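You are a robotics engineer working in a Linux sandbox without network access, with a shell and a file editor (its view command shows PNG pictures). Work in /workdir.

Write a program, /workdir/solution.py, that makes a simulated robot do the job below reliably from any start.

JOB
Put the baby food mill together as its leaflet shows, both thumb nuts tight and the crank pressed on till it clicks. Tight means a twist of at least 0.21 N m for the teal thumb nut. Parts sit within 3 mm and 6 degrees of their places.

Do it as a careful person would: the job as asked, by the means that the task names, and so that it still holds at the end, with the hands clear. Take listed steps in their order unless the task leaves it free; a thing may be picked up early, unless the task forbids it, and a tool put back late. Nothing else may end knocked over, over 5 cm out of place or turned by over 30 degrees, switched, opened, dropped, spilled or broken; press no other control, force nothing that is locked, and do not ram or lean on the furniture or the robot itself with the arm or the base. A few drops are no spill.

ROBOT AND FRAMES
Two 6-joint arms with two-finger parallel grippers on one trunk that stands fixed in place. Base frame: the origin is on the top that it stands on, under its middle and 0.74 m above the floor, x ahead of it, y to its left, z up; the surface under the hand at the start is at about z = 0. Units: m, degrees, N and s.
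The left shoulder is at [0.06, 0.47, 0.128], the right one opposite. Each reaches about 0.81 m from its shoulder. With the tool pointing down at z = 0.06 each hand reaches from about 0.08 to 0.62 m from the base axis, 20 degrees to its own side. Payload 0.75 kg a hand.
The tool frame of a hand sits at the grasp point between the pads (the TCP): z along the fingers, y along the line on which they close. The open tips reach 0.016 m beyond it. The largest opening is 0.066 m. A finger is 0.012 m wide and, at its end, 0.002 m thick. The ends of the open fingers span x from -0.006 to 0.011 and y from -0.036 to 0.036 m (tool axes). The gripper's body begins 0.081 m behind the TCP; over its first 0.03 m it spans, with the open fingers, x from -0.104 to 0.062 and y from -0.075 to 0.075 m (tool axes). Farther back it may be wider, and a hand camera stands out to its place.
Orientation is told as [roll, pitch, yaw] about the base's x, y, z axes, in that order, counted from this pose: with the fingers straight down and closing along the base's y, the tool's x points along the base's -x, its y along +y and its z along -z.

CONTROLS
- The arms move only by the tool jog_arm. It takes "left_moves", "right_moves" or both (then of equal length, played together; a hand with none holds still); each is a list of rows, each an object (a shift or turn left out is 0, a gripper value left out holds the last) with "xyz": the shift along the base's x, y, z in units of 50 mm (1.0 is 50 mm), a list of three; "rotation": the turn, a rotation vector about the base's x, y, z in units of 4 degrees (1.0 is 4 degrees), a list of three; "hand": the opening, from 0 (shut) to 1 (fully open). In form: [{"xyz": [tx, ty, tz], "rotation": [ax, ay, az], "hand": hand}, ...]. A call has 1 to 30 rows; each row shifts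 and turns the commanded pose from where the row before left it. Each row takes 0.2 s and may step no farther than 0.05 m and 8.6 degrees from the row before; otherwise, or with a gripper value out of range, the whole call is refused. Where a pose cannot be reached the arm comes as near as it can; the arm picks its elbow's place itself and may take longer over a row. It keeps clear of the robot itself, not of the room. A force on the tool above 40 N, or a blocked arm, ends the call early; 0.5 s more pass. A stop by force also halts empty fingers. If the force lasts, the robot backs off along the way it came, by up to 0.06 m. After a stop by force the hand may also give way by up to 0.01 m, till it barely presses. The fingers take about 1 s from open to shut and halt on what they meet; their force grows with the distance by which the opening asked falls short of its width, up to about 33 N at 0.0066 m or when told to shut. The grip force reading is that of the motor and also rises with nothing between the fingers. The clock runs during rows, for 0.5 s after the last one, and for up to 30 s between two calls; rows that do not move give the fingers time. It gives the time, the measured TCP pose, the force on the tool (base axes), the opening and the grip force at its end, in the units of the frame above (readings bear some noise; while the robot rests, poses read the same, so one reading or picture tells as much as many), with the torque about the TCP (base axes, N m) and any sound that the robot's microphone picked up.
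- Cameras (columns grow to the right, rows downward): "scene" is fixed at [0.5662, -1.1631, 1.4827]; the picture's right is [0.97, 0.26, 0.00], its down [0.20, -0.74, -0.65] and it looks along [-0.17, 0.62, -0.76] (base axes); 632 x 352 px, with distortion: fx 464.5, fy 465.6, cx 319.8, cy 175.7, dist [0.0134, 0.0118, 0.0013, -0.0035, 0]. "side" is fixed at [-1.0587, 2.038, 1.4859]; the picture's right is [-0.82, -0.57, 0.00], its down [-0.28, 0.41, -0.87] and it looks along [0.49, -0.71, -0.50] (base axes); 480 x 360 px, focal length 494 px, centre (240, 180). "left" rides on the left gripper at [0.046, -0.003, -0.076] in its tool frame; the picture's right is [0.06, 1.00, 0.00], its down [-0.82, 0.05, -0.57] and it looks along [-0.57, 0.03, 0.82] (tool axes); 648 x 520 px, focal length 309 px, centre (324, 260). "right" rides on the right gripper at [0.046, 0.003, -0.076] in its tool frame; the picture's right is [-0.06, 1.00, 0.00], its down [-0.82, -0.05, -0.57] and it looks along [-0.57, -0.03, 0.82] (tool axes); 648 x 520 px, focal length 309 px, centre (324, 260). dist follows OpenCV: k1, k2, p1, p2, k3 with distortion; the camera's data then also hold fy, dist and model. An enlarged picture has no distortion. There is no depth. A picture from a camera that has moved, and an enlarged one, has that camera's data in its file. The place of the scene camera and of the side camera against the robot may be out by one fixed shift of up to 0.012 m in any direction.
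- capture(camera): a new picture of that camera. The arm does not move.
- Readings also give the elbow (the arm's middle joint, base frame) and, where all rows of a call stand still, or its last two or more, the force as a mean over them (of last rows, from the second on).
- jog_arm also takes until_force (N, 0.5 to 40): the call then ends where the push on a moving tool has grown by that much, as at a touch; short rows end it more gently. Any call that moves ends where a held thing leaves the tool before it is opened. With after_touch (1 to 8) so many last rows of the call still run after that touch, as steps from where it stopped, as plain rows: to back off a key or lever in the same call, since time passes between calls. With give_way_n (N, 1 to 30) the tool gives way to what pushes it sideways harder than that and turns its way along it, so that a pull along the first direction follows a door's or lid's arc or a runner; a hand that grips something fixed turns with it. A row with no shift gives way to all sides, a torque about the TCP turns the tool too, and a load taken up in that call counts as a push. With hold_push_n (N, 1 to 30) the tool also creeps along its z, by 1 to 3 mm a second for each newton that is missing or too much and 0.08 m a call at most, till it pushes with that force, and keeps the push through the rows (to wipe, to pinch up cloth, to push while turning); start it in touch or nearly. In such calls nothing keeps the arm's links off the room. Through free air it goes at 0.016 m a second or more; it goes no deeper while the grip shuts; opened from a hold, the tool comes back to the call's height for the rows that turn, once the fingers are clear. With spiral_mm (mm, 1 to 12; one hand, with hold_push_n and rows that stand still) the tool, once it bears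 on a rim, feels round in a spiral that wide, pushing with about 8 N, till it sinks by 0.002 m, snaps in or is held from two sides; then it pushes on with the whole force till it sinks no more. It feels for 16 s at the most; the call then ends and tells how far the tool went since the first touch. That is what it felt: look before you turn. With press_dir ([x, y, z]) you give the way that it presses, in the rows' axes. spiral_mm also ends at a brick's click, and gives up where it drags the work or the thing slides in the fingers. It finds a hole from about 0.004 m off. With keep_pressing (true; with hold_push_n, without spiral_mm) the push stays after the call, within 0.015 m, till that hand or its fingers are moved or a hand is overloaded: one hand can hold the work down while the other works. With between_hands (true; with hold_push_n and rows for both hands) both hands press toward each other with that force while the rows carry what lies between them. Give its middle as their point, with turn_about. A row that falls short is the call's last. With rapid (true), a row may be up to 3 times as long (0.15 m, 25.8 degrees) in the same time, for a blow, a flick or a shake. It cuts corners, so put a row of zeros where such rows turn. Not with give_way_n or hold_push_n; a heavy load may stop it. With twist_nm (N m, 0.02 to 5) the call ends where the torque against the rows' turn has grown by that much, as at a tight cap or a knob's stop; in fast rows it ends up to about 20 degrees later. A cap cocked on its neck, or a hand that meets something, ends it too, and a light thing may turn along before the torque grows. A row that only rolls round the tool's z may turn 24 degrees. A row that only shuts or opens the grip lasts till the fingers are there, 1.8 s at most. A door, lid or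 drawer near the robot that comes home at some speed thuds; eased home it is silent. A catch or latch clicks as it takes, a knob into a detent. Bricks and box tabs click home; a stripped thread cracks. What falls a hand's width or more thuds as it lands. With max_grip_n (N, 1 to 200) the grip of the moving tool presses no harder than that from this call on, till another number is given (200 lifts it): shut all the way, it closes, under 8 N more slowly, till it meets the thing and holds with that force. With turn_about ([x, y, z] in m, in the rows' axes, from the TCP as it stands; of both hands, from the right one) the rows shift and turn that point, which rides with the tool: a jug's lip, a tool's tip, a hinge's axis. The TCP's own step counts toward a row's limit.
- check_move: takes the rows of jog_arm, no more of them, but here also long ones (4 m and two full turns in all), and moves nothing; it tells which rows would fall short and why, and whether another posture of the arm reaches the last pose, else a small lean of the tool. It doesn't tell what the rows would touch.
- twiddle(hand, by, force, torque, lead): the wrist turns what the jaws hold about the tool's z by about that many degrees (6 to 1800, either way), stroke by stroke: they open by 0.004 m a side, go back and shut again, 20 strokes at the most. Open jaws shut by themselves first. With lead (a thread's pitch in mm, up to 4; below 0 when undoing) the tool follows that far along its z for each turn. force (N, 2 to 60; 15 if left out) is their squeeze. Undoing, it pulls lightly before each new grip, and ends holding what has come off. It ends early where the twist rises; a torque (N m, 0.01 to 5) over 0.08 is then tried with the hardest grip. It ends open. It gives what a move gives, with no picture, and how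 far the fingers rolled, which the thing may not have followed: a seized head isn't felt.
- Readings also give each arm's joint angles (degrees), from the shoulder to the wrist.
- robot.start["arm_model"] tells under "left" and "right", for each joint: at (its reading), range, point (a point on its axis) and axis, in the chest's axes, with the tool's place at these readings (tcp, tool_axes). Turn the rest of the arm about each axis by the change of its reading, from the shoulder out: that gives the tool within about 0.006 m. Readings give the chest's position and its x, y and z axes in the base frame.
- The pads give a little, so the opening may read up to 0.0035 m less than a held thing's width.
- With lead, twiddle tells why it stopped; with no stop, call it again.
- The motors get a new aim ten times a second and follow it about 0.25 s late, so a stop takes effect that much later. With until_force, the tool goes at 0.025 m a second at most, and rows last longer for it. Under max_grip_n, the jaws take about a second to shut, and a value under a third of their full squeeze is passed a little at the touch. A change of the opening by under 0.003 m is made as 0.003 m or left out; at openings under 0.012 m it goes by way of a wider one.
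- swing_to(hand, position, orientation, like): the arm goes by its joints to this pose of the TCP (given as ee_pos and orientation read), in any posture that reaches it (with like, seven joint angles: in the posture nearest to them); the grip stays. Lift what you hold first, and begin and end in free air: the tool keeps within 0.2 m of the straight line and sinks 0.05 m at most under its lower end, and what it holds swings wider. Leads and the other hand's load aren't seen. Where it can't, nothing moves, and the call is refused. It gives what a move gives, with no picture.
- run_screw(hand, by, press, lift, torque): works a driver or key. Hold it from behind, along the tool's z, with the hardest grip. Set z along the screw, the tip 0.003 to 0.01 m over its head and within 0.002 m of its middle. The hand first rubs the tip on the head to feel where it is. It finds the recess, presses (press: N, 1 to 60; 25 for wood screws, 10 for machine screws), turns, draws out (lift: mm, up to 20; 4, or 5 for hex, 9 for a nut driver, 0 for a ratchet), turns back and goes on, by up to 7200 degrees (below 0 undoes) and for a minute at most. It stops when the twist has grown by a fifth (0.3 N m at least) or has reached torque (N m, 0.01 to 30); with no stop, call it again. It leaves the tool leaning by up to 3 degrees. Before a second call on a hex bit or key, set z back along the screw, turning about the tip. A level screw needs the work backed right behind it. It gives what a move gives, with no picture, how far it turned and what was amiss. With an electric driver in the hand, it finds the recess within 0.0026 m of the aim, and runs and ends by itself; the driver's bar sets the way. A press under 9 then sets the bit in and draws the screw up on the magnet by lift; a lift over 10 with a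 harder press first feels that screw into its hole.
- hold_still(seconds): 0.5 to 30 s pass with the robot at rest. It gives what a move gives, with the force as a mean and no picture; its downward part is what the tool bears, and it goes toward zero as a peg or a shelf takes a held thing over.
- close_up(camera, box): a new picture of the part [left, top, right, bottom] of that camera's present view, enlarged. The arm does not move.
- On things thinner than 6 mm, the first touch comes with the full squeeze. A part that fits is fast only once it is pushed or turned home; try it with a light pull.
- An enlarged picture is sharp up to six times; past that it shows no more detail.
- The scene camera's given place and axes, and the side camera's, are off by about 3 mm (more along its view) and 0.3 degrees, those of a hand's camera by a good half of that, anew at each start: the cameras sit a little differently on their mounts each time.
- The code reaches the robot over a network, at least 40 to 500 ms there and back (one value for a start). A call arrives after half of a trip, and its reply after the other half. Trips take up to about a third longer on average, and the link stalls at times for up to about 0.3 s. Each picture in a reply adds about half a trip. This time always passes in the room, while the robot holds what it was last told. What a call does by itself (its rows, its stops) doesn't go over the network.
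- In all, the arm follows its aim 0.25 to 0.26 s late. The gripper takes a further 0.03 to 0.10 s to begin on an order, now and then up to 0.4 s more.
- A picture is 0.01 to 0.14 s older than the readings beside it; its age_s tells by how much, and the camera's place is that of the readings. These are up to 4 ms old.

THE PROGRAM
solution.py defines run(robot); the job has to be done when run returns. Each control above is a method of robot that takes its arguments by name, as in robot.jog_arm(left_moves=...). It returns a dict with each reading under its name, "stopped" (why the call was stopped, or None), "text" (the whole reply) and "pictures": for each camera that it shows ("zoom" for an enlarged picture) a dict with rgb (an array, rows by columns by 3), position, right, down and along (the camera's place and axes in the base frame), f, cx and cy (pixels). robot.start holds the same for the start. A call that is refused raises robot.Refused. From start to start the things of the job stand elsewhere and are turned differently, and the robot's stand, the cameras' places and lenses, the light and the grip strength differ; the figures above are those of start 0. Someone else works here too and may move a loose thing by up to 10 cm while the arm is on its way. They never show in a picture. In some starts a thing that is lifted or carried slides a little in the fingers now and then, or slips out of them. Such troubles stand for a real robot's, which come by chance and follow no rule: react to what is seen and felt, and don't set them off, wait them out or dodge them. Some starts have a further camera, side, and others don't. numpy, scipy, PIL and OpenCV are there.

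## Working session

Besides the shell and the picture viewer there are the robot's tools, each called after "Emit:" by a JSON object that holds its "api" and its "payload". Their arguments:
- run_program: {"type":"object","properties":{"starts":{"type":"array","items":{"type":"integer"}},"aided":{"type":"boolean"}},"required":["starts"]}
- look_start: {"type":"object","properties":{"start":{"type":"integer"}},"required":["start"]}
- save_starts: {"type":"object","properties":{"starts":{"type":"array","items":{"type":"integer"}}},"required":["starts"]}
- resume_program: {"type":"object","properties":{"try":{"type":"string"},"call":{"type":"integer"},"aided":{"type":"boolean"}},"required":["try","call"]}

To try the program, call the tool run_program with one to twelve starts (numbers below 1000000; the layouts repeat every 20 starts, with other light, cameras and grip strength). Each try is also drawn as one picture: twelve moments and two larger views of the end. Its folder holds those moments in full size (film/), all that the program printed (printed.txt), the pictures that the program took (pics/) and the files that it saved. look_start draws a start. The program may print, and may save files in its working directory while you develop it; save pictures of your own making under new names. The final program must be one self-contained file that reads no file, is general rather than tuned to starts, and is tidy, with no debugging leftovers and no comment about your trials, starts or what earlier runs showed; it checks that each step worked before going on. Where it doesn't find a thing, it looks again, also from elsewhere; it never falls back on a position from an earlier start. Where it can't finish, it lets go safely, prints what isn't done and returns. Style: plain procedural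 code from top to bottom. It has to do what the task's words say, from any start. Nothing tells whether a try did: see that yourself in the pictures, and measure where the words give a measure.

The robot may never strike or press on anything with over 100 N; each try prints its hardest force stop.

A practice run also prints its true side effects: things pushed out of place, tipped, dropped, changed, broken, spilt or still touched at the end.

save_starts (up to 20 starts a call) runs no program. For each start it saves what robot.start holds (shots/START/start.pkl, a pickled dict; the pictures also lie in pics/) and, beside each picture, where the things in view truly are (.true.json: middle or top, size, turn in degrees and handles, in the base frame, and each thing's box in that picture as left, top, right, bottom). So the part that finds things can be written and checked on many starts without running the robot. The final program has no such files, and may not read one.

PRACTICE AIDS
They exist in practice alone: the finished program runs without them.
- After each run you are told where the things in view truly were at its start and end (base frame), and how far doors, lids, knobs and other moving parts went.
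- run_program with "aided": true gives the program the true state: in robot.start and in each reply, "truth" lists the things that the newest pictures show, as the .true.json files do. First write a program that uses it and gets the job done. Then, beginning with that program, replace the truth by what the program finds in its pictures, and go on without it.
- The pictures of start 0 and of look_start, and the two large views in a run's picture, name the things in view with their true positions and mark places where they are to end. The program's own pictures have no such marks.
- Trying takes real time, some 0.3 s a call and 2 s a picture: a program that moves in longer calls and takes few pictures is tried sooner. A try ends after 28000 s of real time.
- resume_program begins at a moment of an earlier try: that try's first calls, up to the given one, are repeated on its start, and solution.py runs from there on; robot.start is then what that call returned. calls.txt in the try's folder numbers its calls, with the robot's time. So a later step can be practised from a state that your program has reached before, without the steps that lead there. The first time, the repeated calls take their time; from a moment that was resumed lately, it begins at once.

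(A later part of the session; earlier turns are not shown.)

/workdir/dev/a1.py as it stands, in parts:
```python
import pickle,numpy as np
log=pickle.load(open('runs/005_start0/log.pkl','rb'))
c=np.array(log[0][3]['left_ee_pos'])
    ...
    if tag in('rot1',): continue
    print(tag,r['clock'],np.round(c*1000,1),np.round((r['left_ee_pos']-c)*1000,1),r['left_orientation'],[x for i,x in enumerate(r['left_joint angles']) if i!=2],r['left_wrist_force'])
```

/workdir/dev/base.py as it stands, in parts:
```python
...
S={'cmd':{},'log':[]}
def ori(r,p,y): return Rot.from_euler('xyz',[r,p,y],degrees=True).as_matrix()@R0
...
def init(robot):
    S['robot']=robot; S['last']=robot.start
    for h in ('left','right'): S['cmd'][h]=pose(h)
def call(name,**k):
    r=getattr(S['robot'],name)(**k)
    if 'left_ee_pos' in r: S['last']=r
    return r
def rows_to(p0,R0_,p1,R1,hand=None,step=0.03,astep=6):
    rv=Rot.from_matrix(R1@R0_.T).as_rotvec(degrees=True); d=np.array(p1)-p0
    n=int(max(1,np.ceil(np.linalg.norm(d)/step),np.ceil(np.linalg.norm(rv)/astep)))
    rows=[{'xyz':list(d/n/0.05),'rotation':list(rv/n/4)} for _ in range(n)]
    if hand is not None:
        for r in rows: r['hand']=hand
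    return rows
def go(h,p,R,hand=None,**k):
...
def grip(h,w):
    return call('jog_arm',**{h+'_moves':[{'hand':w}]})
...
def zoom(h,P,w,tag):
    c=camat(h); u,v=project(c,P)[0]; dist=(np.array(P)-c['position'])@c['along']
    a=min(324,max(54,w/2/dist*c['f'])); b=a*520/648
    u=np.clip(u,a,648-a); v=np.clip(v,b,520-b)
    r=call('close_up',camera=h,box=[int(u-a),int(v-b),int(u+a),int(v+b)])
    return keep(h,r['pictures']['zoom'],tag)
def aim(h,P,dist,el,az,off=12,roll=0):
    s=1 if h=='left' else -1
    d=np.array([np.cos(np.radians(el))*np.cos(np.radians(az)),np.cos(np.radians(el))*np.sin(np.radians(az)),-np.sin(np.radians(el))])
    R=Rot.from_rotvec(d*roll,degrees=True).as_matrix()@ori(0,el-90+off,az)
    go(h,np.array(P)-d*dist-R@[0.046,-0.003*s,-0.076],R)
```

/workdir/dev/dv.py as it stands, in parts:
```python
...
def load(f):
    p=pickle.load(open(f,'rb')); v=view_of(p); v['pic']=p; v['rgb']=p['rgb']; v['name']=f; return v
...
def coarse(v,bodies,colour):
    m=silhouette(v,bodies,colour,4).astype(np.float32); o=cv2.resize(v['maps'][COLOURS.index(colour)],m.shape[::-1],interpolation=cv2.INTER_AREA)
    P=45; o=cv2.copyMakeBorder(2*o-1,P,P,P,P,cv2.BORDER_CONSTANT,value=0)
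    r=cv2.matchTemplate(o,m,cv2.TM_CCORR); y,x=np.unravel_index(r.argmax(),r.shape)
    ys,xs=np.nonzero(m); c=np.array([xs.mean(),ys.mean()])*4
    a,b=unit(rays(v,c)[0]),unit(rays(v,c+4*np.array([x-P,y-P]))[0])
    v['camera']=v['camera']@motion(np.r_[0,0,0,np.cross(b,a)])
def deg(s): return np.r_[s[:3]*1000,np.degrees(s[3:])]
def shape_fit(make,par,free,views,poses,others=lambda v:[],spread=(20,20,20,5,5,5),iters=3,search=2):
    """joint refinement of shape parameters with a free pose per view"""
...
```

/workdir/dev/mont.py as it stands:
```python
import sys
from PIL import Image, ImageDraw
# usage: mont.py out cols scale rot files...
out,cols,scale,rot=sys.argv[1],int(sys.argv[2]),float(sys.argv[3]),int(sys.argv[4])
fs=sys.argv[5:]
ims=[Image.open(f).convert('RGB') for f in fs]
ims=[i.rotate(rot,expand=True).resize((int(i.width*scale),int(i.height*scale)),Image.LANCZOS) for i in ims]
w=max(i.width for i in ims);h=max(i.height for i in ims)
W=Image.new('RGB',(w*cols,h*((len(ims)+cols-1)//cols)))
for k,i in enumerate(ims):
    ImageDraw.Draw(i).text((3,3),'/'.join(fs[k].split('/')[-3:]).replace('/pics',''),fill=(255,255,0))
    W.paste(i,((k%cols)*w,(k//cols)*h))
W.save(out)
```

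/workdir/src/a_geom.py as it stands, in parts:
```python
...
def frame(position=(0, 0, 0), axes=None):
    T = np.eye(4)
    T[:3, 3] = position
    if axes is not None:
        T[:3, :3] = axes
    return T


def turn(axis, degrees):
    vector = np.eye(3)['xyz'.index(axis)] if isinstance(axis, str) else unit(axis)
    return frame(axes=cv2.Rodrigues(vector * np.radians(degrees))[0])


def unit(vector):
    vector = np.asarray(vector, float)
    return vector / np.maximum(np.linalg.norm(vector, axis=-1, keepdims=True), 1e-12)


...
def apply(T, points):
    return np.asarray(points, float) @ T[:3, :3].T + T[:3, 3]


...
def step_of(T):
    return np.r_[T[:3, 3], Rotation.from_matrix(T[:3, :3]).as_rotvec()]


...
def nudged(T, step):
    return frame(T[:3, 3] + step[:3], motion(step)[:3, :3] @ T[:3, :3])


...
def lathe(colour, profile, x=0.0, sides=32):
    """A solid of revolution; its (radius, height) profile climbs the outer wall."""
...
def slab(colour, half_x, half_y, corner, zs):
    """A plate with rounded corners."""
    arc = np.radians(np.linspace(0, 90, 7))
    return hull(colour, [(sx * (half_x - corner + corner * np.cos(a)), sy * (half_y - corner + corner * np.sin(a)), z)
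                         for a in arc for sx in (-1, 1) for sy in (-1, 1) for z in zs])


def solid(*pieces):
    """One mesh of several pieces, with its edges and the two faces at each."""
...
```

View /workdir/dev/m.png

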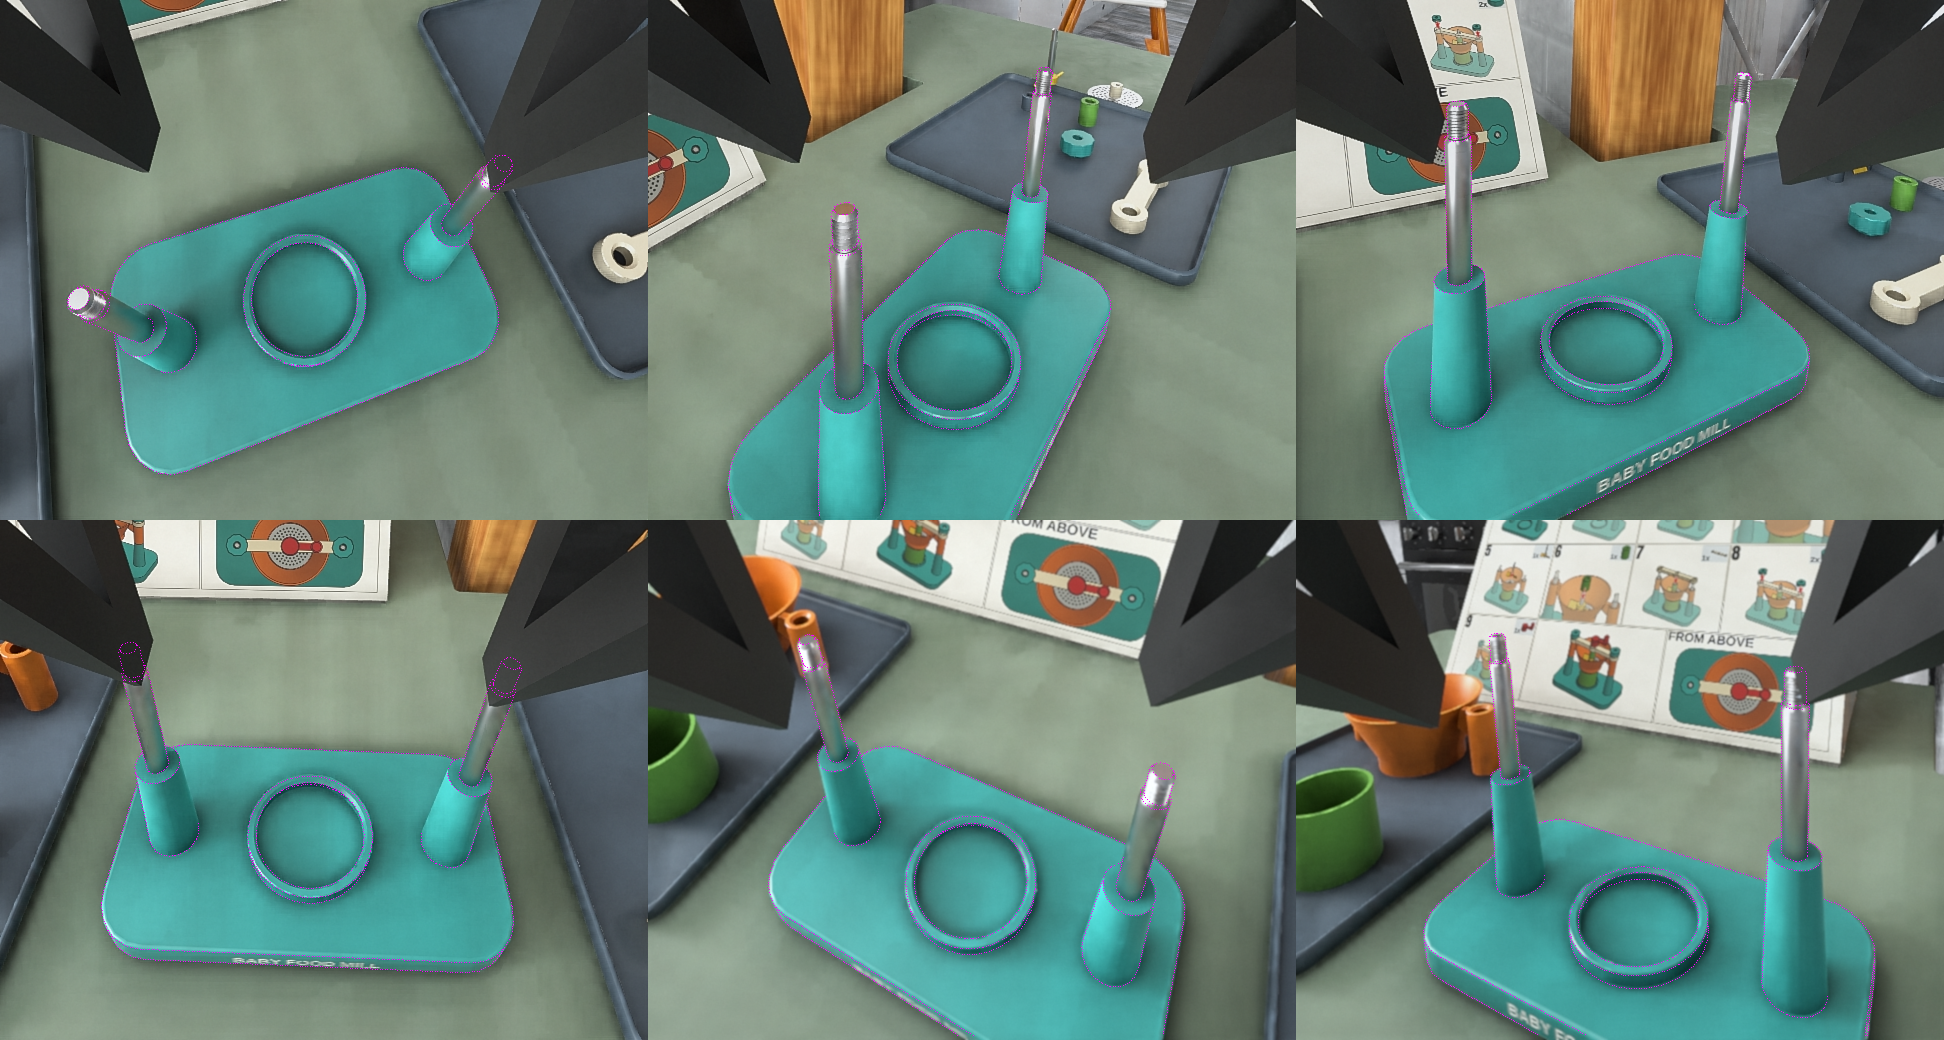

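```bash
cd /workdir; cat > dev/s1.py <<'E'
exec(open('/workdir/dev/dv.py').read())
def make(p):
    ps=[slab('teal',p['hx'],p['hy'],p['cr'],(p['pb'],p['pt'])),lathe('teal',[(p['ro'],14),(p['ro'],p['rh']),(p['ri'],p['rh']),(p['ri'],14)],sides=48)]
    for s in(-1,1):
        ps+=[lathe('teal',[(0,p['pt']),(p['c0'],p['pt']),(p['c1'],p['ch']),(0,p['ch'])],s*p['px'],24),lathe('steel',[(0,p['ch']),(p['r1'],p['ch']),(p['r1'],p['h1']),(p['r2'],p['h1']+1),(p['r2'],p['h2']-1.5),(p['r3'],p['h2']),(0,p['h2'])],s*p['px'],20)]
    return solid(*ps)
par=dict(hx=100,hy=55,cr=25,pb=0.5,pt=13.5,ro=32.5,rh=20,ri=28,c0=13,c1=10,ch=75,px=72,r1=5,h1=137,r2=4,h2=154,r3=2.8)
T=frame((.295,.07,0))@turn('z',-90); mesh=make(par); poses=[]; vs=[]; Ts=[]
for run,y in (('006_start0',.07),('006_start4',.07),('006_start11',.02)):
  T=frame((.295,y,0))@turn('z',-90)
  for f in sorted(glob.glob(f'runs/{run}/s[lr]*.pkl')):
    v=load(f); v['cam0']=v['camera']; vs.append(v); Ts.append(T)
    coarse(v,[(mesh,T)],'teal'); M,s,_=fit([v],[(mesh,T)],[],T,(20,20,20,5,5,5),10); poses.append(M@T)
for s in (2,1.5): par=shape_fit(make,par,[k for k in par if k not in('px','pb')],vs,poses,search=s)
out=[]
for v,P,T in zip(vs,poses,Ts):
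    cam=T@inv(P)@v['camera']; r=v['pic']['read']; h=v['pic']['hand']
    tool=frame(r[h+'_ee_pos'],Rotation.from_euler('xyz',r[h+'_orientation'],degrees=True).as_matrix()@np.diag([-1,1,-1]))
    true=cam@inv(v['cam0'])@tool
    out.append((v['name'],h,r[h+'_joint angles'],tool,true,r))
    print(v['name'][5:-4],np.round(np.delete(r[h+'_joint angles'],2)).astype(int),'base',deg(gap(tool,true)),'tool',deg(step_of(inv(tool)@true))[3:])
pickle.dump(out,open('dev/kin.pkl','wb'))
E
python3 dev/s1.py | sed 's/  */ /g'
```

```text
{'hx': 99.63, 'hy': 54.75, 'cr': 25.1, 'pb': 0.5, 'pt': 13.28, 'ro': 32.72, 'rh': 19.81, 'ri': 28.34, 'c0': 12.79, 'c1': 9.98, 'ch': 74.97, 'px': 72, 'r1': 4.86, 'h1': 135.74, 'r2': 3.75, 'h2': 150.51, 'r3': 2.97} 
 shares [0.88 0.84 0.83 0.91 0.86 0.96 0.95 0.93 0.93 0.95 0.81 0.93 0.93 0.92 0.84 0.94 0.95 0.93 0.91 0.91 0.91 0.87 0.85 0.83 0.9 0.89 0.9 0.9 0.87 0.88 0.93 0.83 0.83
 0.85 0.92 0.81 0.97 0.94 0.96 0.92 0.93 0.9 0.86 0.84 0.83 0.88 0.88 0.92 0.79 0.85 0.88 0.91 0.82 0.88 0.81 0.83 0.85 0.95 0.91 0.92 0.91 0.91 0.87] 
 sd {'hx': 0.03, 'hy': 0.02, 'cr': 0.04, 'pt': 0.04, 'ro': 0.01, 'rh': 0.04, 'ri': 0.01, 'c0': 0.02, 'c1': 0.01, 'ch': 0.06, 'r1': 0.01, 'h1': 0.09, 'r2': 0.02, 'h2': 0.1, 'r3': 0.03}
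{'hx': 99.61, 'hy': 54.74, 'cr': 25.11, 'pb': 0.5, 'pt': 13.18, 'ro': 32.73, 'rh': 19.71, 'ri': 28.34, 'c0': 12.79, 'c1': 9.98, 'ch': 74.83, 'px': 72, 'r1': 4.89, 'h1': 135.27, 'r2': 3.84, 'h2': 149.59, 'r3': 3.02} 
 shares [0.9 0.85 0.85 0.95 0.88 0.96 0.98 0.97 0.97 0.98 0.83 0.96 0.93 0.94 0.88 0.93 0.99 0.97 0.96 0.94 0.94 0.91 0.86 0.85 0.93 0.9 0.92 0.95 0.93 0.93 0.94 0.87 0.85
 0.88 0.96 0.86 0.98 0.98 0.99 0.95 0.94 0.92 0.88 0.81 0.84 0.91 0.92 0.94 0.81 0.9 0.92 0.93 0.85 0.9 0.83 0.88 0.89 0.96 0.96 0.97 0.95 0.92 0.9 ] 
 sd {'hx': 0.03, 'hy': 0.02, 'cr': 0.04, 'pt': 0.04, 'ro': 0.01, 'rh': 0.04, 'ri': 0.01, 'c0': 0.02, 'c1': 0.01, 'ch': 0.06, 'r1': 0.01, 'h1': 0.09, 'r2': 0.02, 'h2': 0.09, 'r3': 0.03}
006_start0/sl00 [ 59 24 52 1 106 -1] base [-5.75 1.22 -0.89 -1.84 0.82 -1.42] tool [ 1.57 -1.16 1.5 ]
006_start0/sl01 [ 59 24 53 2 105 39] base [-7.79 -0.83 -0.42 -1.88 0.73 -1.37] tool [1.95 0.03 1.46]
006_start0/sl02 [ 59 23 55 2 103 79] base [-8.44 -3.86 -0.55 -1.77 0.72 -1.33] tool [1.38 1.26 1.39]
006_start0/sl03 [ 59 25 51 0 107 -41] base [-3.58 1.67 -0.88 -1.84 0.74 -1.38] tool [ 0.36 -1.9 1.45]
006_start0/sl04 [ 59 25 50 -1 107 -81] base [-1.5 -0.14 -1.55 -1.86 0.87 -1.37] tool [-0.89 -1.81 1.41]
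006_start0/sl05 [ 48 2 88 13 79 -43] base [-2.87 1.4 0.27 -1.96 0.03 -0.7 ] tool [ 0.24 -1.93 0.72]
006_start0/sl06 [ 57 -21 119 4 49 -5] base [-5.96 1.87 -1.06 -1.4 -0.1 -0.5 ] tool [ 0.78 -1.27 0.12]
006_start0/sl07 [ 63 -21 120 -6 49 -13] base [-6.18 2.15 -1.29 -1.11 0.11 -0.52] tool [ 0.48 -1.13 0.04]
006_start0/sl08 [ 52 -21 121 13 49 4] base [-5.97 1.34 -0.15 -1.54 -0.3 -0.33] tool [ 1.06 -1.19 0.13]
006_start0/sl09 [ 89 -17 125 -44 56 78] base [-10.2 2. -6.93 0.09 1.02 -0.71] tool [0.81 0.92 0.22]
006_start0/sl10 [ 75 10 78 -17 88 74] base [-10.79 -2.2 -3.76 -0.89 1.15 -1.22] tool [1.23 1.14 0.88]
006_start0/sl11 [68 -7 88 -8 83 28] base [-10.25 0.41 -2.02 -1.27 0.57 -1.34] tool [ 1.68 -0.36 0.87]
006_start0/sl12 [ 58 24 52 1 107 -1] base [-6.13 0.71 -0.72 -1.78 0.76 -1.4 ] tool [ 1.49 -1.12 1.49]
006_start0/sr00 [66 20 63 0 79 0] base [ 1.91 2.06 2.47 0.3 -1.18 0.19] tool [ 0.85 -0.75 -0.48]
006_start0/sr01 [ 75 28 50 -13 89 44] base [ 1.39 0.93 3.57 0.88 -1.22 0.13] tool [-0.18 -1.5 -0.08]
006_start0/sr02 [ 57 29 50 13 89 -41] base [ 1.59 2.66 0.4 -0.08 -1.06 -0.02] tool [ 0.99 0.26 -0.29]
006_start0/sr03 [69 4 96 -6 49 12] base [ 0.7 2.96 3.1 0.53 -1.18 0.76] tool [ 0.24 -1.04 -1.05]
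006_start0/sr04 [66 2 98 1 46 24] base [ 1.06 2.15 1.62 0.5 -1.2 0.87] tool [-0.13 -0.96 -1.23]
006_start0/sr05 [ 73 3 96 -14 50 0] base [-0.01 3.64 4.49 0.57 -1.15 0.68] tool [ 0.58 -0.98 -0.89]
006_start0/sr06 [ 90 10 96 -44 59 78] base [-0.44 3.84 5.95 1.48 -0.89 1.2 ] tool [-1.42 -1.52 -0.3 ]
006_start0/sr07 [ 67 45 16 -1 110 8] base [ 1.44 1.13 1.52 0.55 -1.02 -0.48] tool [ 0.65 -1. 0.38]
006_start4/sl00 [ 58 25 52 1 106 -1] base [-5.31 -7.81 -4.45 -2.1 -3.22 -2.78] tool [-1.86 -3.39 2.76]
006_start4/sl01 [ 59 24 53 2 105 39] base [ -6.01 -10.25 -4.43 -2.01 -3.36 -2.78] tool [ 0.6 -3.86 2.8 ]
006_start4/sl02 [ 59 23 55 2 103 80] base [ -4.91 -12.39 -3.92 -1.83 -3.4 -2.78] tool [ 2.8 -2.61 2.82]
006_start4/sl03 [ 59 25 51 0 107 -41] base [-3.88 -6.56 -4.06 -2.04 -3.17 -2.79] tool [-3.56 -1.4 2.7 ]
006_start4/sl04 [ 59 26 50 -1 107 -80] base [-1.97 -6.66 -4.04 -1.98 -3.02 -2.77] tool [-3.53 1.1 2.65]
006_start4/sl05 [ 48 2 89 13 78 -44] base [-2.8 -4.9 -4.16 -1.19 -4.36 -2.49] tool [-3.41 -1.07 3.72]
006_start4/sl06 [ 57 -21 120 4 49 -5] base [-6.41 -7.04 0.31 -1.21 -4.75 -3.12] tool [-1.27 -3.34 4.58]
006_start4/sl07 [ 63 -21 120 -6 48 -13] base [-7.46 -7.94 1.07 -1.45 -4.35 -3.64] tool [-1.76 -3.27 4.53]
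006_start4/sl08 [ 52 -21 121 12 48 5] base [-5.67 -6.72 -0.38 -0.98 -5.06 -2.72] tool [-0.63 -3.43 4.67]
006_start4/sl09 [ 89 -17 125 -44 55 79] base [-15.65 -14.13 -0.68 -1.18 -2.07 -5.46] tool [ 3.69 -2.35 4.05]
006_start4/sl10 [ 75 9 78 -18 88 75] base [ -7.83 -13.56 -1.42 -1.77 -2.78 -4. ] tool [ 2.94 -2.8 3.23]
006_start4/sl11 [68 -7 88 -8 83 28] base [-6.5 -9.44 -1.13 -1.95 -3.64 -3.4 ] tool [ 0.21 -4.04 3.5 ]
006_start4/sl12 [ 58 24 52 1 106 -1] base [-5.46 -7.78 -4.35 -2.09 -3.25 -2.78] tool [-1.85 -3.4 2.77]
006_start4/sr00 [66 20 63 0 79 0] base [ 3.28 5.36 -9.16 -2.51 -4.54 4.35] tool [ 3.67 0.46 -5.67]
006_start4/sr01 [ 75 28 51 -12 88 44] base [ 4.24 5.5 -6.31 -2.39 -4.32 3.93] tool [ 2.85 -2.51 -5.04]
006_start4/sr02 [ 57 28 50 13 89 -41] base [ 1.34 4.19 -11.89 -2.35 -4.22 4.02] tool [ 2.36 3.12 -4.91]
006_start4/sr03 [69 4 96 -6 49 12] base [ 1.86 7.48 -7.42 -2.83 -5.33 5.03] tool [ 2.48 -0.14 -7.45]
006_start4/sr04 [66 2 98 2 46 23] base [ 1.99 7.18 -8.41 -2.76 -5.4 5.17] tool [ 2.29 -0.52 -7.61]
006_start4/sr05 [ 73 3 96 -13 50 0] base [ 1.66 8.12 -6.07 -2.91 -5.41 4.87] tool [ 2.59 0.28 -7.39]
006_start4/sr06 [ 90 10 96 -44 58 78] base [ 2.58 11.13 -0.62 -2.56 -5.18 4.9 ] tool [ 0.25 -3.21 -6.86]
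006_start4/sr07 [ 67 45 18 -1 109 8] base [ 0.95 2.51 -14.94 -2.76 -3.23 2.91] tool [ 3.71 0.7 -3.5 ]
006_start11/sl00 [ 62 44 17 2 122 3] base [-2.27 5.27 -0.3 -0.91 1.38 -2.42] tool [ 1.53 -0.04 2.5 ]
006_start11/sl01 [ 62 41 24 2 117 42] base [-4.22 2.4 -0.21 -0.96 1.41 -2.31] tool [1.27 0.99 2.38]
006_start11/sl02 [ 62 39 28 2 114 82] base [-4. -0.71 -0.49 -0.94 1.35 -2.24] tool [0.36 1.54 2.28]
006_start11/sl03 [ 62 46 14 2 123 -3] base [-1.92 4.36 -0.3 -0.76 1.31 -2.43] tool [ 1.37 -0.09 2.51]
006_start11/sl04 [ 62 46 13 0 124 -41] base [ 0.81 4.7 -0.32 -0.67 1.21 -2.43] tool [ 0.95 -0.83 2.49]
006_start11/sl05 [52 8 81 13 78 -2] base [-3.25 3.54 -0.9 -1.11 0.56 -1.65] tool [ 1.46 -0.2 1.45]
006_start11/sl06 [ 62 -14 114 1 46 39] base [-4.6 2.93 -2.78 -0.31 0.35 -1.22] tool [0.88 0.58 0.77]
006_start11/sl07 [ 67 -14 114 -8 47 30] base [-4.23 4.45 -4.02 -0.06 0.42 -1.21] tool [0.91 0.43 0.79]
006_start11/sl08 [ 58 -14 116 9 45 49] base [-4.29 1.58 -1.34 -0.56 0.17 -1.19] tool [0.84 0.67 0.77]
006_start11/sl09 [ 90 -9 118 -46 54 118] base [-3.95 2.95 -6.2 0.95 0.81 -0.86] tool [-0.48 1.14 0.88]
006_start11/sl10 [ 78 18 66 -18 90 113] base [-4.67 -1.62 -2.98 0.1 1.57 -1.72] tool [-0.57 1.57 1.63]
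006_start11/sl11 [72 0 81 -9 83 68] base [-6.01 1.88 -2.49 -0.27 1.07 -1.89] tool [0.75 1.41 1.5 ]
006_start11/sl12 [ 61 37 30 2 114 39] base [-4.26 2.92 -0.58 -1.02 1.4 -2.29] tool [1.38 0.92 2.34]
006_start11/sr00 [63 11 77 1 75 -3] base [ 1.06 7.44 -7.11 -0.53 -3.94 -1.78] tool [ 4.16 -1.15 0.57]
006_start11/sr01 [ 74 16 70 -12 81 44] base [ 0.15 8.66 -3.52 0.79 -4.35 -1.63] tool [ 1.94 -4.15 1.1 ]
006_start11/sr02 [ 54 18 67 14 84 -46] base [ 0.61 6.31 -9.93 -2.1 -3.53 -2.36] tool [3.71 2.63 1.35]
006_start11/sr03 [ 66 -5 106 -4 48 8] base [-1.95 9.04 -4.13 0.16 -3.17 -0.23] tool [ 2.4 -1.71 -1.21]
006_start11/sr04 [ 62 -6 108 4 46 18] base [-1.77 8.06 -5.71 -0.26 -3.02 -0.28] tool [ 1.94 -1.93 -1.33]
006_start11/sr05 [ 70 -6 107 -12 48 -2] base [-3.04 10.59 -1.96 0.65 -3.24 -0.03] tool [ 2.73 -1.44 -1.19]
006_start11/sr06 [ 90 1 108 -45 56 80] base [-6.53 14.16 1.12 2.84 -2.86 1.72] tool [-1.88 -3.92 -0.57]
006_start11/sr07 [64 27 50 0 96 5] base [ 0.61 7.38 -7.68 -0.54 -4.34 -2.85] tool [ 4.36 -1.74 2.27]
```

```bash
cd /workdir; cat > dev/k1.py <<'E'
exec(open('/workdir/dev/dv.py').read())
D=pickle.load(open('dev/kin.pkl','rb'))
def fk(m,q):
    T=np.eye(4); ax=[];pt=[]
    for j in (0,1,3,4,5,6):
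        a=unit(m['axis'][j]); p=np.array(m['point'][j])+(0,0,.128)
        ax.append(T[:3,:3]@a); pt.append(apply(T,p))
        T=T@frame(p)@turn(a,q[j]-m['at'][j])@frame(-p)
    u,_,vt=np.linalg.svd(np.array(m['tool_axes']).T)
    return T@frame(np.array(m['tcp'])+(0,0,.128),u@vt),np.array(ax),np.array(pt)
for s in (0,4,11):
  am=pickle.load(open(f'shots/{s}/start.pkl','rb'))['arm_model']
  for h in('left','right'):
    rows=[d for d in D if f'start{s}/' in d[0] and d[1]==h]
    A=[];b=[];fe=[]
    for n,_,q,tool,true,r in rows:
        T,ax,pt=fk(am[h],q); fe.append(deg(gap(T,tool)))
        p=tool[:3,3]; J=np.r_[np.cross(ax,p-pt).T,ax.T]
        coms=[pt[0],(pt[1]+pt[2])/2,(pt[2]+pt[3])/2,pt[3],(pt[4]+pt[5])/2,pt[5]*.8+p*.2]; ms=[.8,.8,.3,.4,.1,.7]
        tau=np.array([sum(ax[j]@np.cross(coms[k]-pt[j],[0,0,-9.81*ms[k]]) for k in range(j,6)) for j in range(6)])
        R=tool[:3,:3]; Z=np.zeros((3,3)); lever=p-pt[0]
        sk=lambda v:np.array([[0,-v[2],v[1]],[v[2],0,-v[0]],[-v[1],v[0],0]])
        A.append(np.c_[J,J*tau,np.r_[R,Z],np.r_[Z,R],np.r_[np.eye(3),Z],np.r_[-sk(lever),np.eye(3)]]); b.append(gap(tool,true))
    A=np.array(A);b=np.array(b); W=1/np.r_[[.0005]*3,[np.radians(.15)]*3]
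    print(s,h,'fk err',np.abs(fe).max(0))
    d=np.radians
    for name,sg in (('offsets+cam',np.r_[[d(3)]*6,[1e-9]*6,[.002]*3,[d(.2)]*3,[1e-9]*6]),('+sag',np.r_[[d(3)]*6,[d(1)]*6,[.002]*3,[d(.2)]*3,[1e-9]*6]),('+base',np.r_[[d(3)]*6,[d(1)]*6,[.002]*3,[d(.2)]*3,[.003]*3,[d(.3)]*3])):
        AA=(A*W[None,:,None]).reshape(-1,A.shape[2]); x=np.linalg.solve(AA.T@AA+np.diag(1/sg**2),AA.T@(b*W).ravel())
        res=np.array([deg(e) for e in b-A@x])
        print('  ',name,'rms',res.std(0),'dq',np.degrees(x[:6]),'sag',np.degrees(x[6:12]),'cam',deg(x[12:18]),'base',deg(x[18:]))
E
python3 dev/k1.py | sed 's/  */ /g'
```

```text
0 left fk err [0.51 0.52 0.6 0.09 0.08 0.1 ]
 offsets+cam rms [0.94 0.65 1.2 0.15 0.13 0.1 ] dq [-0. -0.51 0.8 1.59 -1.21 -1.03] sag [ 0. 0. -0. 0. -0. 0.] cam [ 4.93 -0.1 -0.2 -0.14 -0.19 0.01] base [-0. 0. -0. -0. -0. 0.]
 +sag rms [0.79 0.64 0.39 0.18 0.16 0.09] dq [-0.01 -0.66 4.95 1.56 -1.42 -1.05] sag [ 0. -0. -1.12 0.63 1.11 0. ] cam [ 4.71 -0.25 -0.11 -0.14 -0.22 0.01] base [-0. 0. -0. -0. -0. 0.]
 +base rms [0.29 0.19 0.18 0.05 0.05 0.05] dq [-0.56 0.24 -0.17 1.74 -0.93 -1.56] sag [ 0. 0.01 -0. 0.2 0.15 0. ] cam [ 3.99 0.29 -1.55 0. -0.04 0.01] base [-4.74 1.27 -3.45 -0.17 -0.31 0.01]
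0 right fk err [0.65 0.32 0.48 0.09 0.06 0.1 ]
 offsets+cam rms [0.49 0.2 0.49 0.09 0.08 0.07] dq [ 0.65 -0.19 -0.23 -1.5 -0.43 0.48] sag [ 0. 0. 0. 0. 0. -0.] cam [-0.43 -1.54 1.61 -0.42 0.04 0. ] base [-0. -0. -0. 0. 0. 0.]
 +sag rms [0.47 0.24 0.46 0.07 0.08 0.06] dq [ 0.65 -0.36 -0.66 -1.5 -0.41 0.47] sag [ 0. 0.03 0.1 0.19 0.28 -0. ] cam [-0.49 -1.54 1.91 -0.42 -0. 0. ] base [-0. -0. -0. 0. 0. 0.]
 +base rms [0.39 0.12 0.29 0.06 0.06 0.05] dq [ 0.67 -0.27 -0.05 -1.69 -0.29 0.39] sag [ 0. -0. -0.08 0.12 0.24 -0. ] cam [-1.05 -1.49 0.63 -0.25 0.03 0. ] base [-1.03 0.81 -2.75 0.18 0.35 0.01]
4 left fk err [0.33 0.51 0.61 0.13 0.09 0.06]
 offsets+cam rms [1.16 1.06 1.25 0.14 0.24 0.12] dq [ 1.77 -0.66 1.04 -1.99 -3.51 -1.57] sag [ 0. 0. -0. 0. -0. 0.] cam [ 3.82 -2.65 2.65 -0.12 -0.28 0.01] base [-0. 0. -0. -0. -0. -0.]
 +sag rms [1.05 1.08 0.44 0.2 0.21 0.09] dq [ 1.76 -0.98 4.18 -2.03 -3.63 -1.59] sag [ 0. 0.03 -0.85 0.81 0.86 0. ] cam [ 3.58 -2.83 2.99 -0.11 -0.31 0.01] base [-0. 0. -0. -0. -0. -0.]
 +base rms [0.3 0.24 0.16 0.05 0.02 0.05] dq [ 0.73 -0.45 0.86 -2.1 -3.2 -2.58] sag [ 0. 0.02 -0.18 0.36 0.12 0. ] cam [ 2.8 -1.69 0.98 0.04 -0.15 0.01] base [-9.27 -2.24 -4.23 -0.11 0.12 -0.01]
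4 right fk err [0.45 0.52 0.65 0.08 0.12 0.08]
 offsets+cam rms [0.46 0.51 1.53 0.22 0.15 0.06] dq [ 1.31 1.14 -0.84 -4.03 0.31 -3.63] sag [ 0. 0. -0. -0. -0. -0.] cam [-0.91 0.97 5.33 0.04 -0.02 -0.02] base [-0. -0. -0. -0. -0. 0.]
 +sag rms [0.54 0.62 0.98 0.12 0.12 0.09] dq [ 1.3 1.91 5.53 -4.06 -0.19 -3.59] sag [ 0. -0.15 -1.65 -0.19 1.12 0. ] cam [-1.34 1.12 5.1 0.03 -0.03 -0.02] base [ 0. 0. -0. -0. -0. 0.]
 +base rms [0.49 0.55 0.88 0.06 0.09 0.05] dq [ 1.24 1.02 5.97 -4.01 0.19 -3.65] sag [ 0. -0.11 -1.79 -0.42 1.12 0. ] cam [-1.21 0.97 2.35 -0.07 0.05 -0.02] base [ 0.84 2.5 -5.86 -0.29 -0.02 0.01]
11 left fk err [0.53 0.38 0.57 0.13 0.09 0.08]
 offsets+cam rms [0.48 0.35 0.53 0.06 0.08 0.06] dq [-0.52 -0.29 0.45 1.51 -0.25 -2.19] sag [ 0. 0. -0. 0. -0. -0.] cam [4.53 0.46 0.53 0.16 0.12 0.01] base [-0. 0. -0. -0. 0. 0.]
 +sag rms [0.45 0.35 0.25 0.05 0.08 0.06] dq [-0.53 -0.68 0.23 1.49 -0.21 -2.22] sag [0. 0.05 0.06 0.49 0.23 0. ] cam [4.48 0.24 1.13 0.17 0.11 0.01] base [-0. 0. -0. -0. 0. 0.]
 +base rms [0.18 0.36 0.16 0.05 0.03 0.04] dq [-0.42 -0.27 -0.01 1.4 -0.1 -2.15] sag [ 0. 0.02 0.05 0.15 0.03 -0. ] cam [ 4.17 -0.04 -0.9 0.06 0.12 0.01] base [-0.12 0.75 -2.58 -0.13 0.13 0. ]
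11 right fk err [0.37 0.35 0.47 0.11 0.05 0.07]
 offsets+cam rms [0.51 0.38 0.63 0.13 0.06 0.1 ] dq [ 2.14 0.4 0.27 -4.65 -1.91 3.82] sag [ 0. -0. 0. 0. -0. 0.] cam [ 0.32 0.54 3.7 0.23 -0.04 0.02] base [-0. 0. -0. -0. -0. 0.]
 +sag rms [0.56 0.23 0.48 0.12 0.08 0.09] dq [ 2.17 0.79 1.46 -4.75 -1.85 3.88] sag [ 0. -0.07 -0.32 0.4 0.05 0. ] cam [-0.14 0.58 3.5 0.17 -0.15 0.02] base [-0. 0. -0. -0. -0. 0.]
 +base rms [0.43 0.18 0.34 0.06 0.03 0.04] dq [ 1.65 0.37 1.16 -4.6 -1.65 3.44] sag [ 0. -0.03 -0.28 0.26 0.09 0. ] cam [-0.46 -0.2 2.14 -0.1 0. 0.02] base [-3.19 2.32 -3.77 -0.12 -0.2 0.02]
```

```bash
cd /workdir; cat > dev/k2.py <<'E'
exec(open('/workdir/dev/dv.py').read())
src=open('dev/k1.py').read(); exec(src[src.index('def fk'):src.index('for s in (0')])
log=pickle.load(open('runs/005_start0/log.pkl','rb')); m=log[0][3]['arm_model']['left']
def rd(r): return frame(r['left_ee_pos'],Rotation.from_euler('xyz',r['left_orientation'],degrees=True).as_matrix()@np.diag([-1,1,-1]))
def ik(T,q):
    q=np.array(q,float)
    for _ in range(6):
        F,ax,pt=fk(m,q); J=np.r_[np.cross(ax,F[:3,3]-pt).T,ax.T]; q[[0,1,3,4,5,6]]+=np.degrees(np.linalg.solve(J,gap(F,T)))
    return q[[0,1,3,4,5,6]],J
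c=rd(log[0][3]); E=[];TAU=[];Q=[];QC=[]
for tag,h,rows,r in log:
    for x in rows: c=nudged(c,np.r_[np.array(x.get('xyz',[0,0,0]))*.05,np.radians(np.array(x.get('rotation',[0,0,0]))*4)])
    qc,_=ik(c,r['left_joint angles']); qm,J=ik(rd(r),r['left_joint angles'])
    E.append(qc-qm); TAU.append(J.T@np.r_[r['left_wrist_force'],r['left_wrist_torque']]); Q.append(qm); QC.append(qc)
E,TAU,Q,QC=map(np.array,(E,TAU,Q,QC))
for j in range(6):
    k,b=np.polyfit(np.radians(E[3:,j]),TAU[3:,j],1); res=TAU[3:,j]-k*np.radians(E[3:,j])-b
    mv=np.diff(Q[:,j]); up=E[1:,j][mv>0.12]; dn=E[1:,j][mv<-0.12]
    print(j,'k',round(k,1),'zero at',round(np.degrees(-b/k),2),'res',res.std().round(2),'tau range',np.percentile(TAU[:,j],[3,97]),'lag up',np.percentile(up,[10,50,90]),'dn',np.percentile(dn,[10,50,90]))
for i in range(5,60): print(QC[i,:3],Q[i,:3],TAU[i,:3])
E
python3 dev/k2.py | sed 's/  */ /g' | head -32
cat dev/base.py > solution.py; cat >> solution.py <<'E'
def run(robot):
    init(robot)
    st=[t for t in robot.start['truth'] if 'stand' in t['name']][0]['centre']
    cr=[t for t in robot.start['truth'] if 'crank' in t['name']][0]; P=np.array(cr['centre'])
    k=0
    for el,az,d,roll in [(88,0,.18,0),(88,-90,.18,0),(88,90,.18,0),(60,35,.2,0),(60,-90,.2,0),(55,100,.2,0),(60,-145,.2,0)]:
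        aim('left',P,d,el,az,roll=roll); zoom('left',P,0.12,f'cr{k:02d}'); k+=1
        print(S['last']['left_joint angles'])
    go('left',[0.25,0.33,0.2],ori(0,0,-40))
    go('left',[0.14,0.12,0.16],ori(0,0,0))
    go('right',[0.14,-0.22,0.2],ori(0,-70,90))
    zoom('right',[0.16,0.12,0.24],0.27,'gA')
    go('left',[0.14,0.12,0.16],ori(0,0,-90))
    zoom('right',[0.14,0.12,0.24],0.27,'gB')
    grip('left',0.2)
    zoom('right',[0.14,0.12,0.21],0.17,'gC')
    go('left',[0.14,0.12,0.16],ori(0,0,0))
    zoom('right',[0.14,0.12,0.21],0.17,'gD')
    r=call('jog_arm',right_moves=[{'xyz':[0,0,-0.2]}]*22,until_force=4); print(r['text'])
E
```

```text
0 k -1.9 zero at -0.08 res 0.21 tau range [-0.41 0.32] lag up [0.43 0.56 0.66] dn [0.09 0.24 0.29]
1 k 23.9 zero at -0.62 res 0.36 tau range [-0.59 0.77] lag up [0.11 0.46 0.65] dn [-1.19 -0.97 -0.75]
2 k -111.7 zero at 0.08 res 0.55 tau range [-1.63 1.49] lag up [0.28 0.51 0.78] dn [-0.63 -0.32 -0.05]
3 k -3.6 zero at -0.89 res 0.1 tau range [-0.19 0.16] lag up [-0.89 -0.68 -0.42] dn [-1.15 -1.03 -0.82]
4 k 92.2 zero at -0.43 res 0.48 tau range [-1.09 0.81] lag up [-0.46 -0.3 -0.13] dn [-1. -0.68 -0.5 ]
5 k -1.2 zero at 0.28 res 0.02 tau range [-0.04 0.04] lag up [0.34 0.48 0.61] dn [-0.04 0.15 0.3 ]
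[57.42 15.99 70.25] [57.26 16.78 69.96] [ 0.38 0.27 -0.5 ]
[57.26 16.16 69.99] [57.17 16.73 70. ] [ 0.14 0.64 -0.01]
[57.09 16.34 69.73] [56.95 16.75 69.88] [0.16 0.91 0.93]
[56.93 16.52 69.46] [56.71 16.71 69.86] [0.28 0.8 0.6 ]
[56.77 16.7 69.2 ] [56.65 16.74 69.33] [-0.22 0.35 0.99]
[56.61 16.88 68.93] [56.5 16.75 69.08] [-0.15 0.3 1.26]
[56.44 17.07 68.65] [56.37 16.81 68.62] [-0.4 0.3 0.83]
[56.28 17.25 68.38] [56.19 16.81 68.62] [0.22 0.16 0.99]
[56.44 17.07 68.65] [56.19 17.02 68.52] [ 0.2 -0.52 -0.05]
[56.61 16.88 68.93] [56.19 17.02 68.54] [ 0.04 -0.02 0.06]
[56.77 16.7 69.2 ] [56.3 17. 68.66] [-0.08 -0.23 -0.83]
[56.93 16.52 69.46] [56.26 16.98 68.95] [-0.26 -0.16 -0.95]
[57.09 16.34 69.73] [56.45 16.98 69.28] [ 0.2 -0.63 -1.43]
[57.26 16.16 69.99] [56.58 16.88 69.53] [ 0.1 -0.07 -0.94]
[57.42 15.99 70.25] [56.88 16.87 69.72] [-0.24 -0.2 -1.62]
[57.59 15.81 70.5 ] [57.03 16.86 69.99] [-0.41 -0.28 -1.46]
[57.75 15.64 70.76] [57.28 16.74 70.03] [ 0.3 -0.24 -1.64]
[57.92 15.47 71.01] [57.29 16.35 70.63] [ 0.27 -0.14 -1.45]
[58.09 15.29 71.26] [57.53 15.99 71.15] [ 0.01 -0.6 -1.74]
[58.26 15.12 71.51] [57.68 15.88 71.28] [ 0.05 -0.04 -1.36]
[58.09 15.29 71.26] [57.69 15.85 71.3 ] [ 0.07 0.42 -0.55]
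[57.92 15.47 71.01] [57.69 15.85 71.26] [ 0.17 0.24 -0.3 ]
[57.75 15.64 70.76] [57.7 15.79 71.28] [0.11 0.48 0.69]
[57.59 15.81 70.5 ] [57.35 15.77 71.14] [-0.16 0.38 0.95]
[57.48 15.54 70.91] [57.29 15.8 71.07] [0.3 0.2 0.4]
[57.38 15.26 71.3 ] [57.13 15.81 71.04] [-0.03 -0.25 -0.6 ]
```

Emit:
{"api": "run_program", "payload": {"starts": [0], "aided": true}}

```text
start 0: the program ran to its end; ended at 75 s after 27 calls; force stops 0; side effects: none; picture: runs/007_start0/film.png
truly, at the start (base frame, m): food mill stand middle [0.295, 0.07, 0.077], turned -90.0 degrees; green catch cup middle [0.27, 0.27, 0.028], turned -90.0 degrees; orange mill hopper middle [0.385, 0.325, 0.033], turned -90.0 degrees; sieve disc middle [0.342, -0.337, 0.009], turned 27.0 degrees; yellow mill paddle middle [0.407, -0.293, 0.042], turned -91.0 degrees; green spacer sleeve middle [0.343, -0.248, 0.016], turned 99.0 degrees; cream mill bridge middle [0.26, -0.185, 0.01], turned -90.0 degrees; teal thumb nut middle [0.33, -0.185, 0.012], turned -90.0 degrees; teal thumb nut middle [0.08, -0.212, 0.008], turned -130.0 degrees; red mill crank middle [0.228, 0.437, 0.017], turned 125.0 degrees; paddle tray middle [0.335, -0.185, 0.01], turned -90.0 degrees; hopper tray middle [0.335, 0.325, 0.01], turned -90.0 degrees; food mill leaflet middle [0.599, 0.223, 0.133], turned -88.0 degrees
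truly, at the end (base frame, m): food mill stand middle [0.295, 0.07, 0.077], turned -90.0 degrees; green catch cup middle [0.27, 0.27, 0.028], turned -90.0 degrees; orange mill hopper middle [0.385, 0.325, 0.033], turned -90.0 degrees; sieve disc middle [0.342, -0.337, 0.009], turned 27.0 degrees; yellow mill paddle middle [0.407, -0.293, 0.042], turned -91.0 degrees; green spacer sleeve middle [0.343, -0.248, 0.016], turned 99.0 degrees; cream mill bridge middle [0.26, -0.185, 0.01], turned -90.0 degrees; teal thumb nut middle [0.33, -0.185, 0.012], turned -90.0 degrees; teal thumb nut middle [0.08, -0.212, 0.008], turned -130.0 degrees; red mill crank middle [0.228, 0.437, 0.017], turned 125.0 degrees; paddle tray middle [0.335, -0.185, 0.01], turned -90.0 degrees; hopper tray middle [0.335, 0.325, 0.01], turned -90.0 degrees
[6.7, -20.6, 0.0, 132.3, 2.2, 78.4, 6.0]
[27.2, -27.1, 0.0, 137.5, -8.1, 75.7, -59.9]
[-9.7, -34.5, 0.0, 142.1, 10.0, 74.0, 77.1]
[43.4, -46.6, 0.0, 145.8, -18.0, 76.7, 81.7]
[-20.4, -30.5, 0.0, 138.2, 17.2, 81.0, -114.3]
[17.9, -16.0, 0.0, 128.3, -1.8, 90.4, -175.3]
[-22.3, -27.9, 0.0, 136.0, 19.7, 77.1, -107.5]
clock: 74.4
left_ee_pos: [0.1386, 0.1461, 0.166]
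left_orientation: [18.1, -12.3, 60.3]
left_wrist_force: [0.0, 0.0, 0.3]
left_wrist_torque: [0.09, 0.02, 0.0]
left_grip_width: 0.0134
left_grasp_force: 0.1
left_joint angles: [73.9, 10.3, 0.0, 91.5, 4.2, 99.6, 136.0]
left_elbow: [0.091, 0.362, 0.4129]
right_ee_pos: [0.1421, -0.2205, 0.0676]
right_orientation: [0.2, -70.5, 90.8]
right_wrist_force: [-0.2, 0.8, 2.6]
right_wrist_torque: [-0.05, 0.03, 0.0]
right_grip_width: 0.066
right_grasp_force: 0.1
right_joint angles: [35.6, -1.5, 0.0, 171.3, 121.1, 64.9, -170.7]
right_elbow: [0.1022, -0.44, 0.4291]
right hand out of reach, approached as far as the arm can: row 15 (row 15: the arm would meet the robot's body; short by 0.011 m and 0.0 degrees)
right joints allow a turn about the tool's z of: [340.0, 0.0]
chest position: [0.0001, 0.0, 0.1281]
chest axes: [[1.0, 0.0, 0.0], [0.0, 1.0, 0.0], [0.0, 0.0, 1.0]]
```

```bash
cd /workdir; P=runs/007_start0; python3 dev/mont.py dev/m.png 4 0.7 0 $P/cr0*.png $P/gA.png
```

```text
(no output)
```

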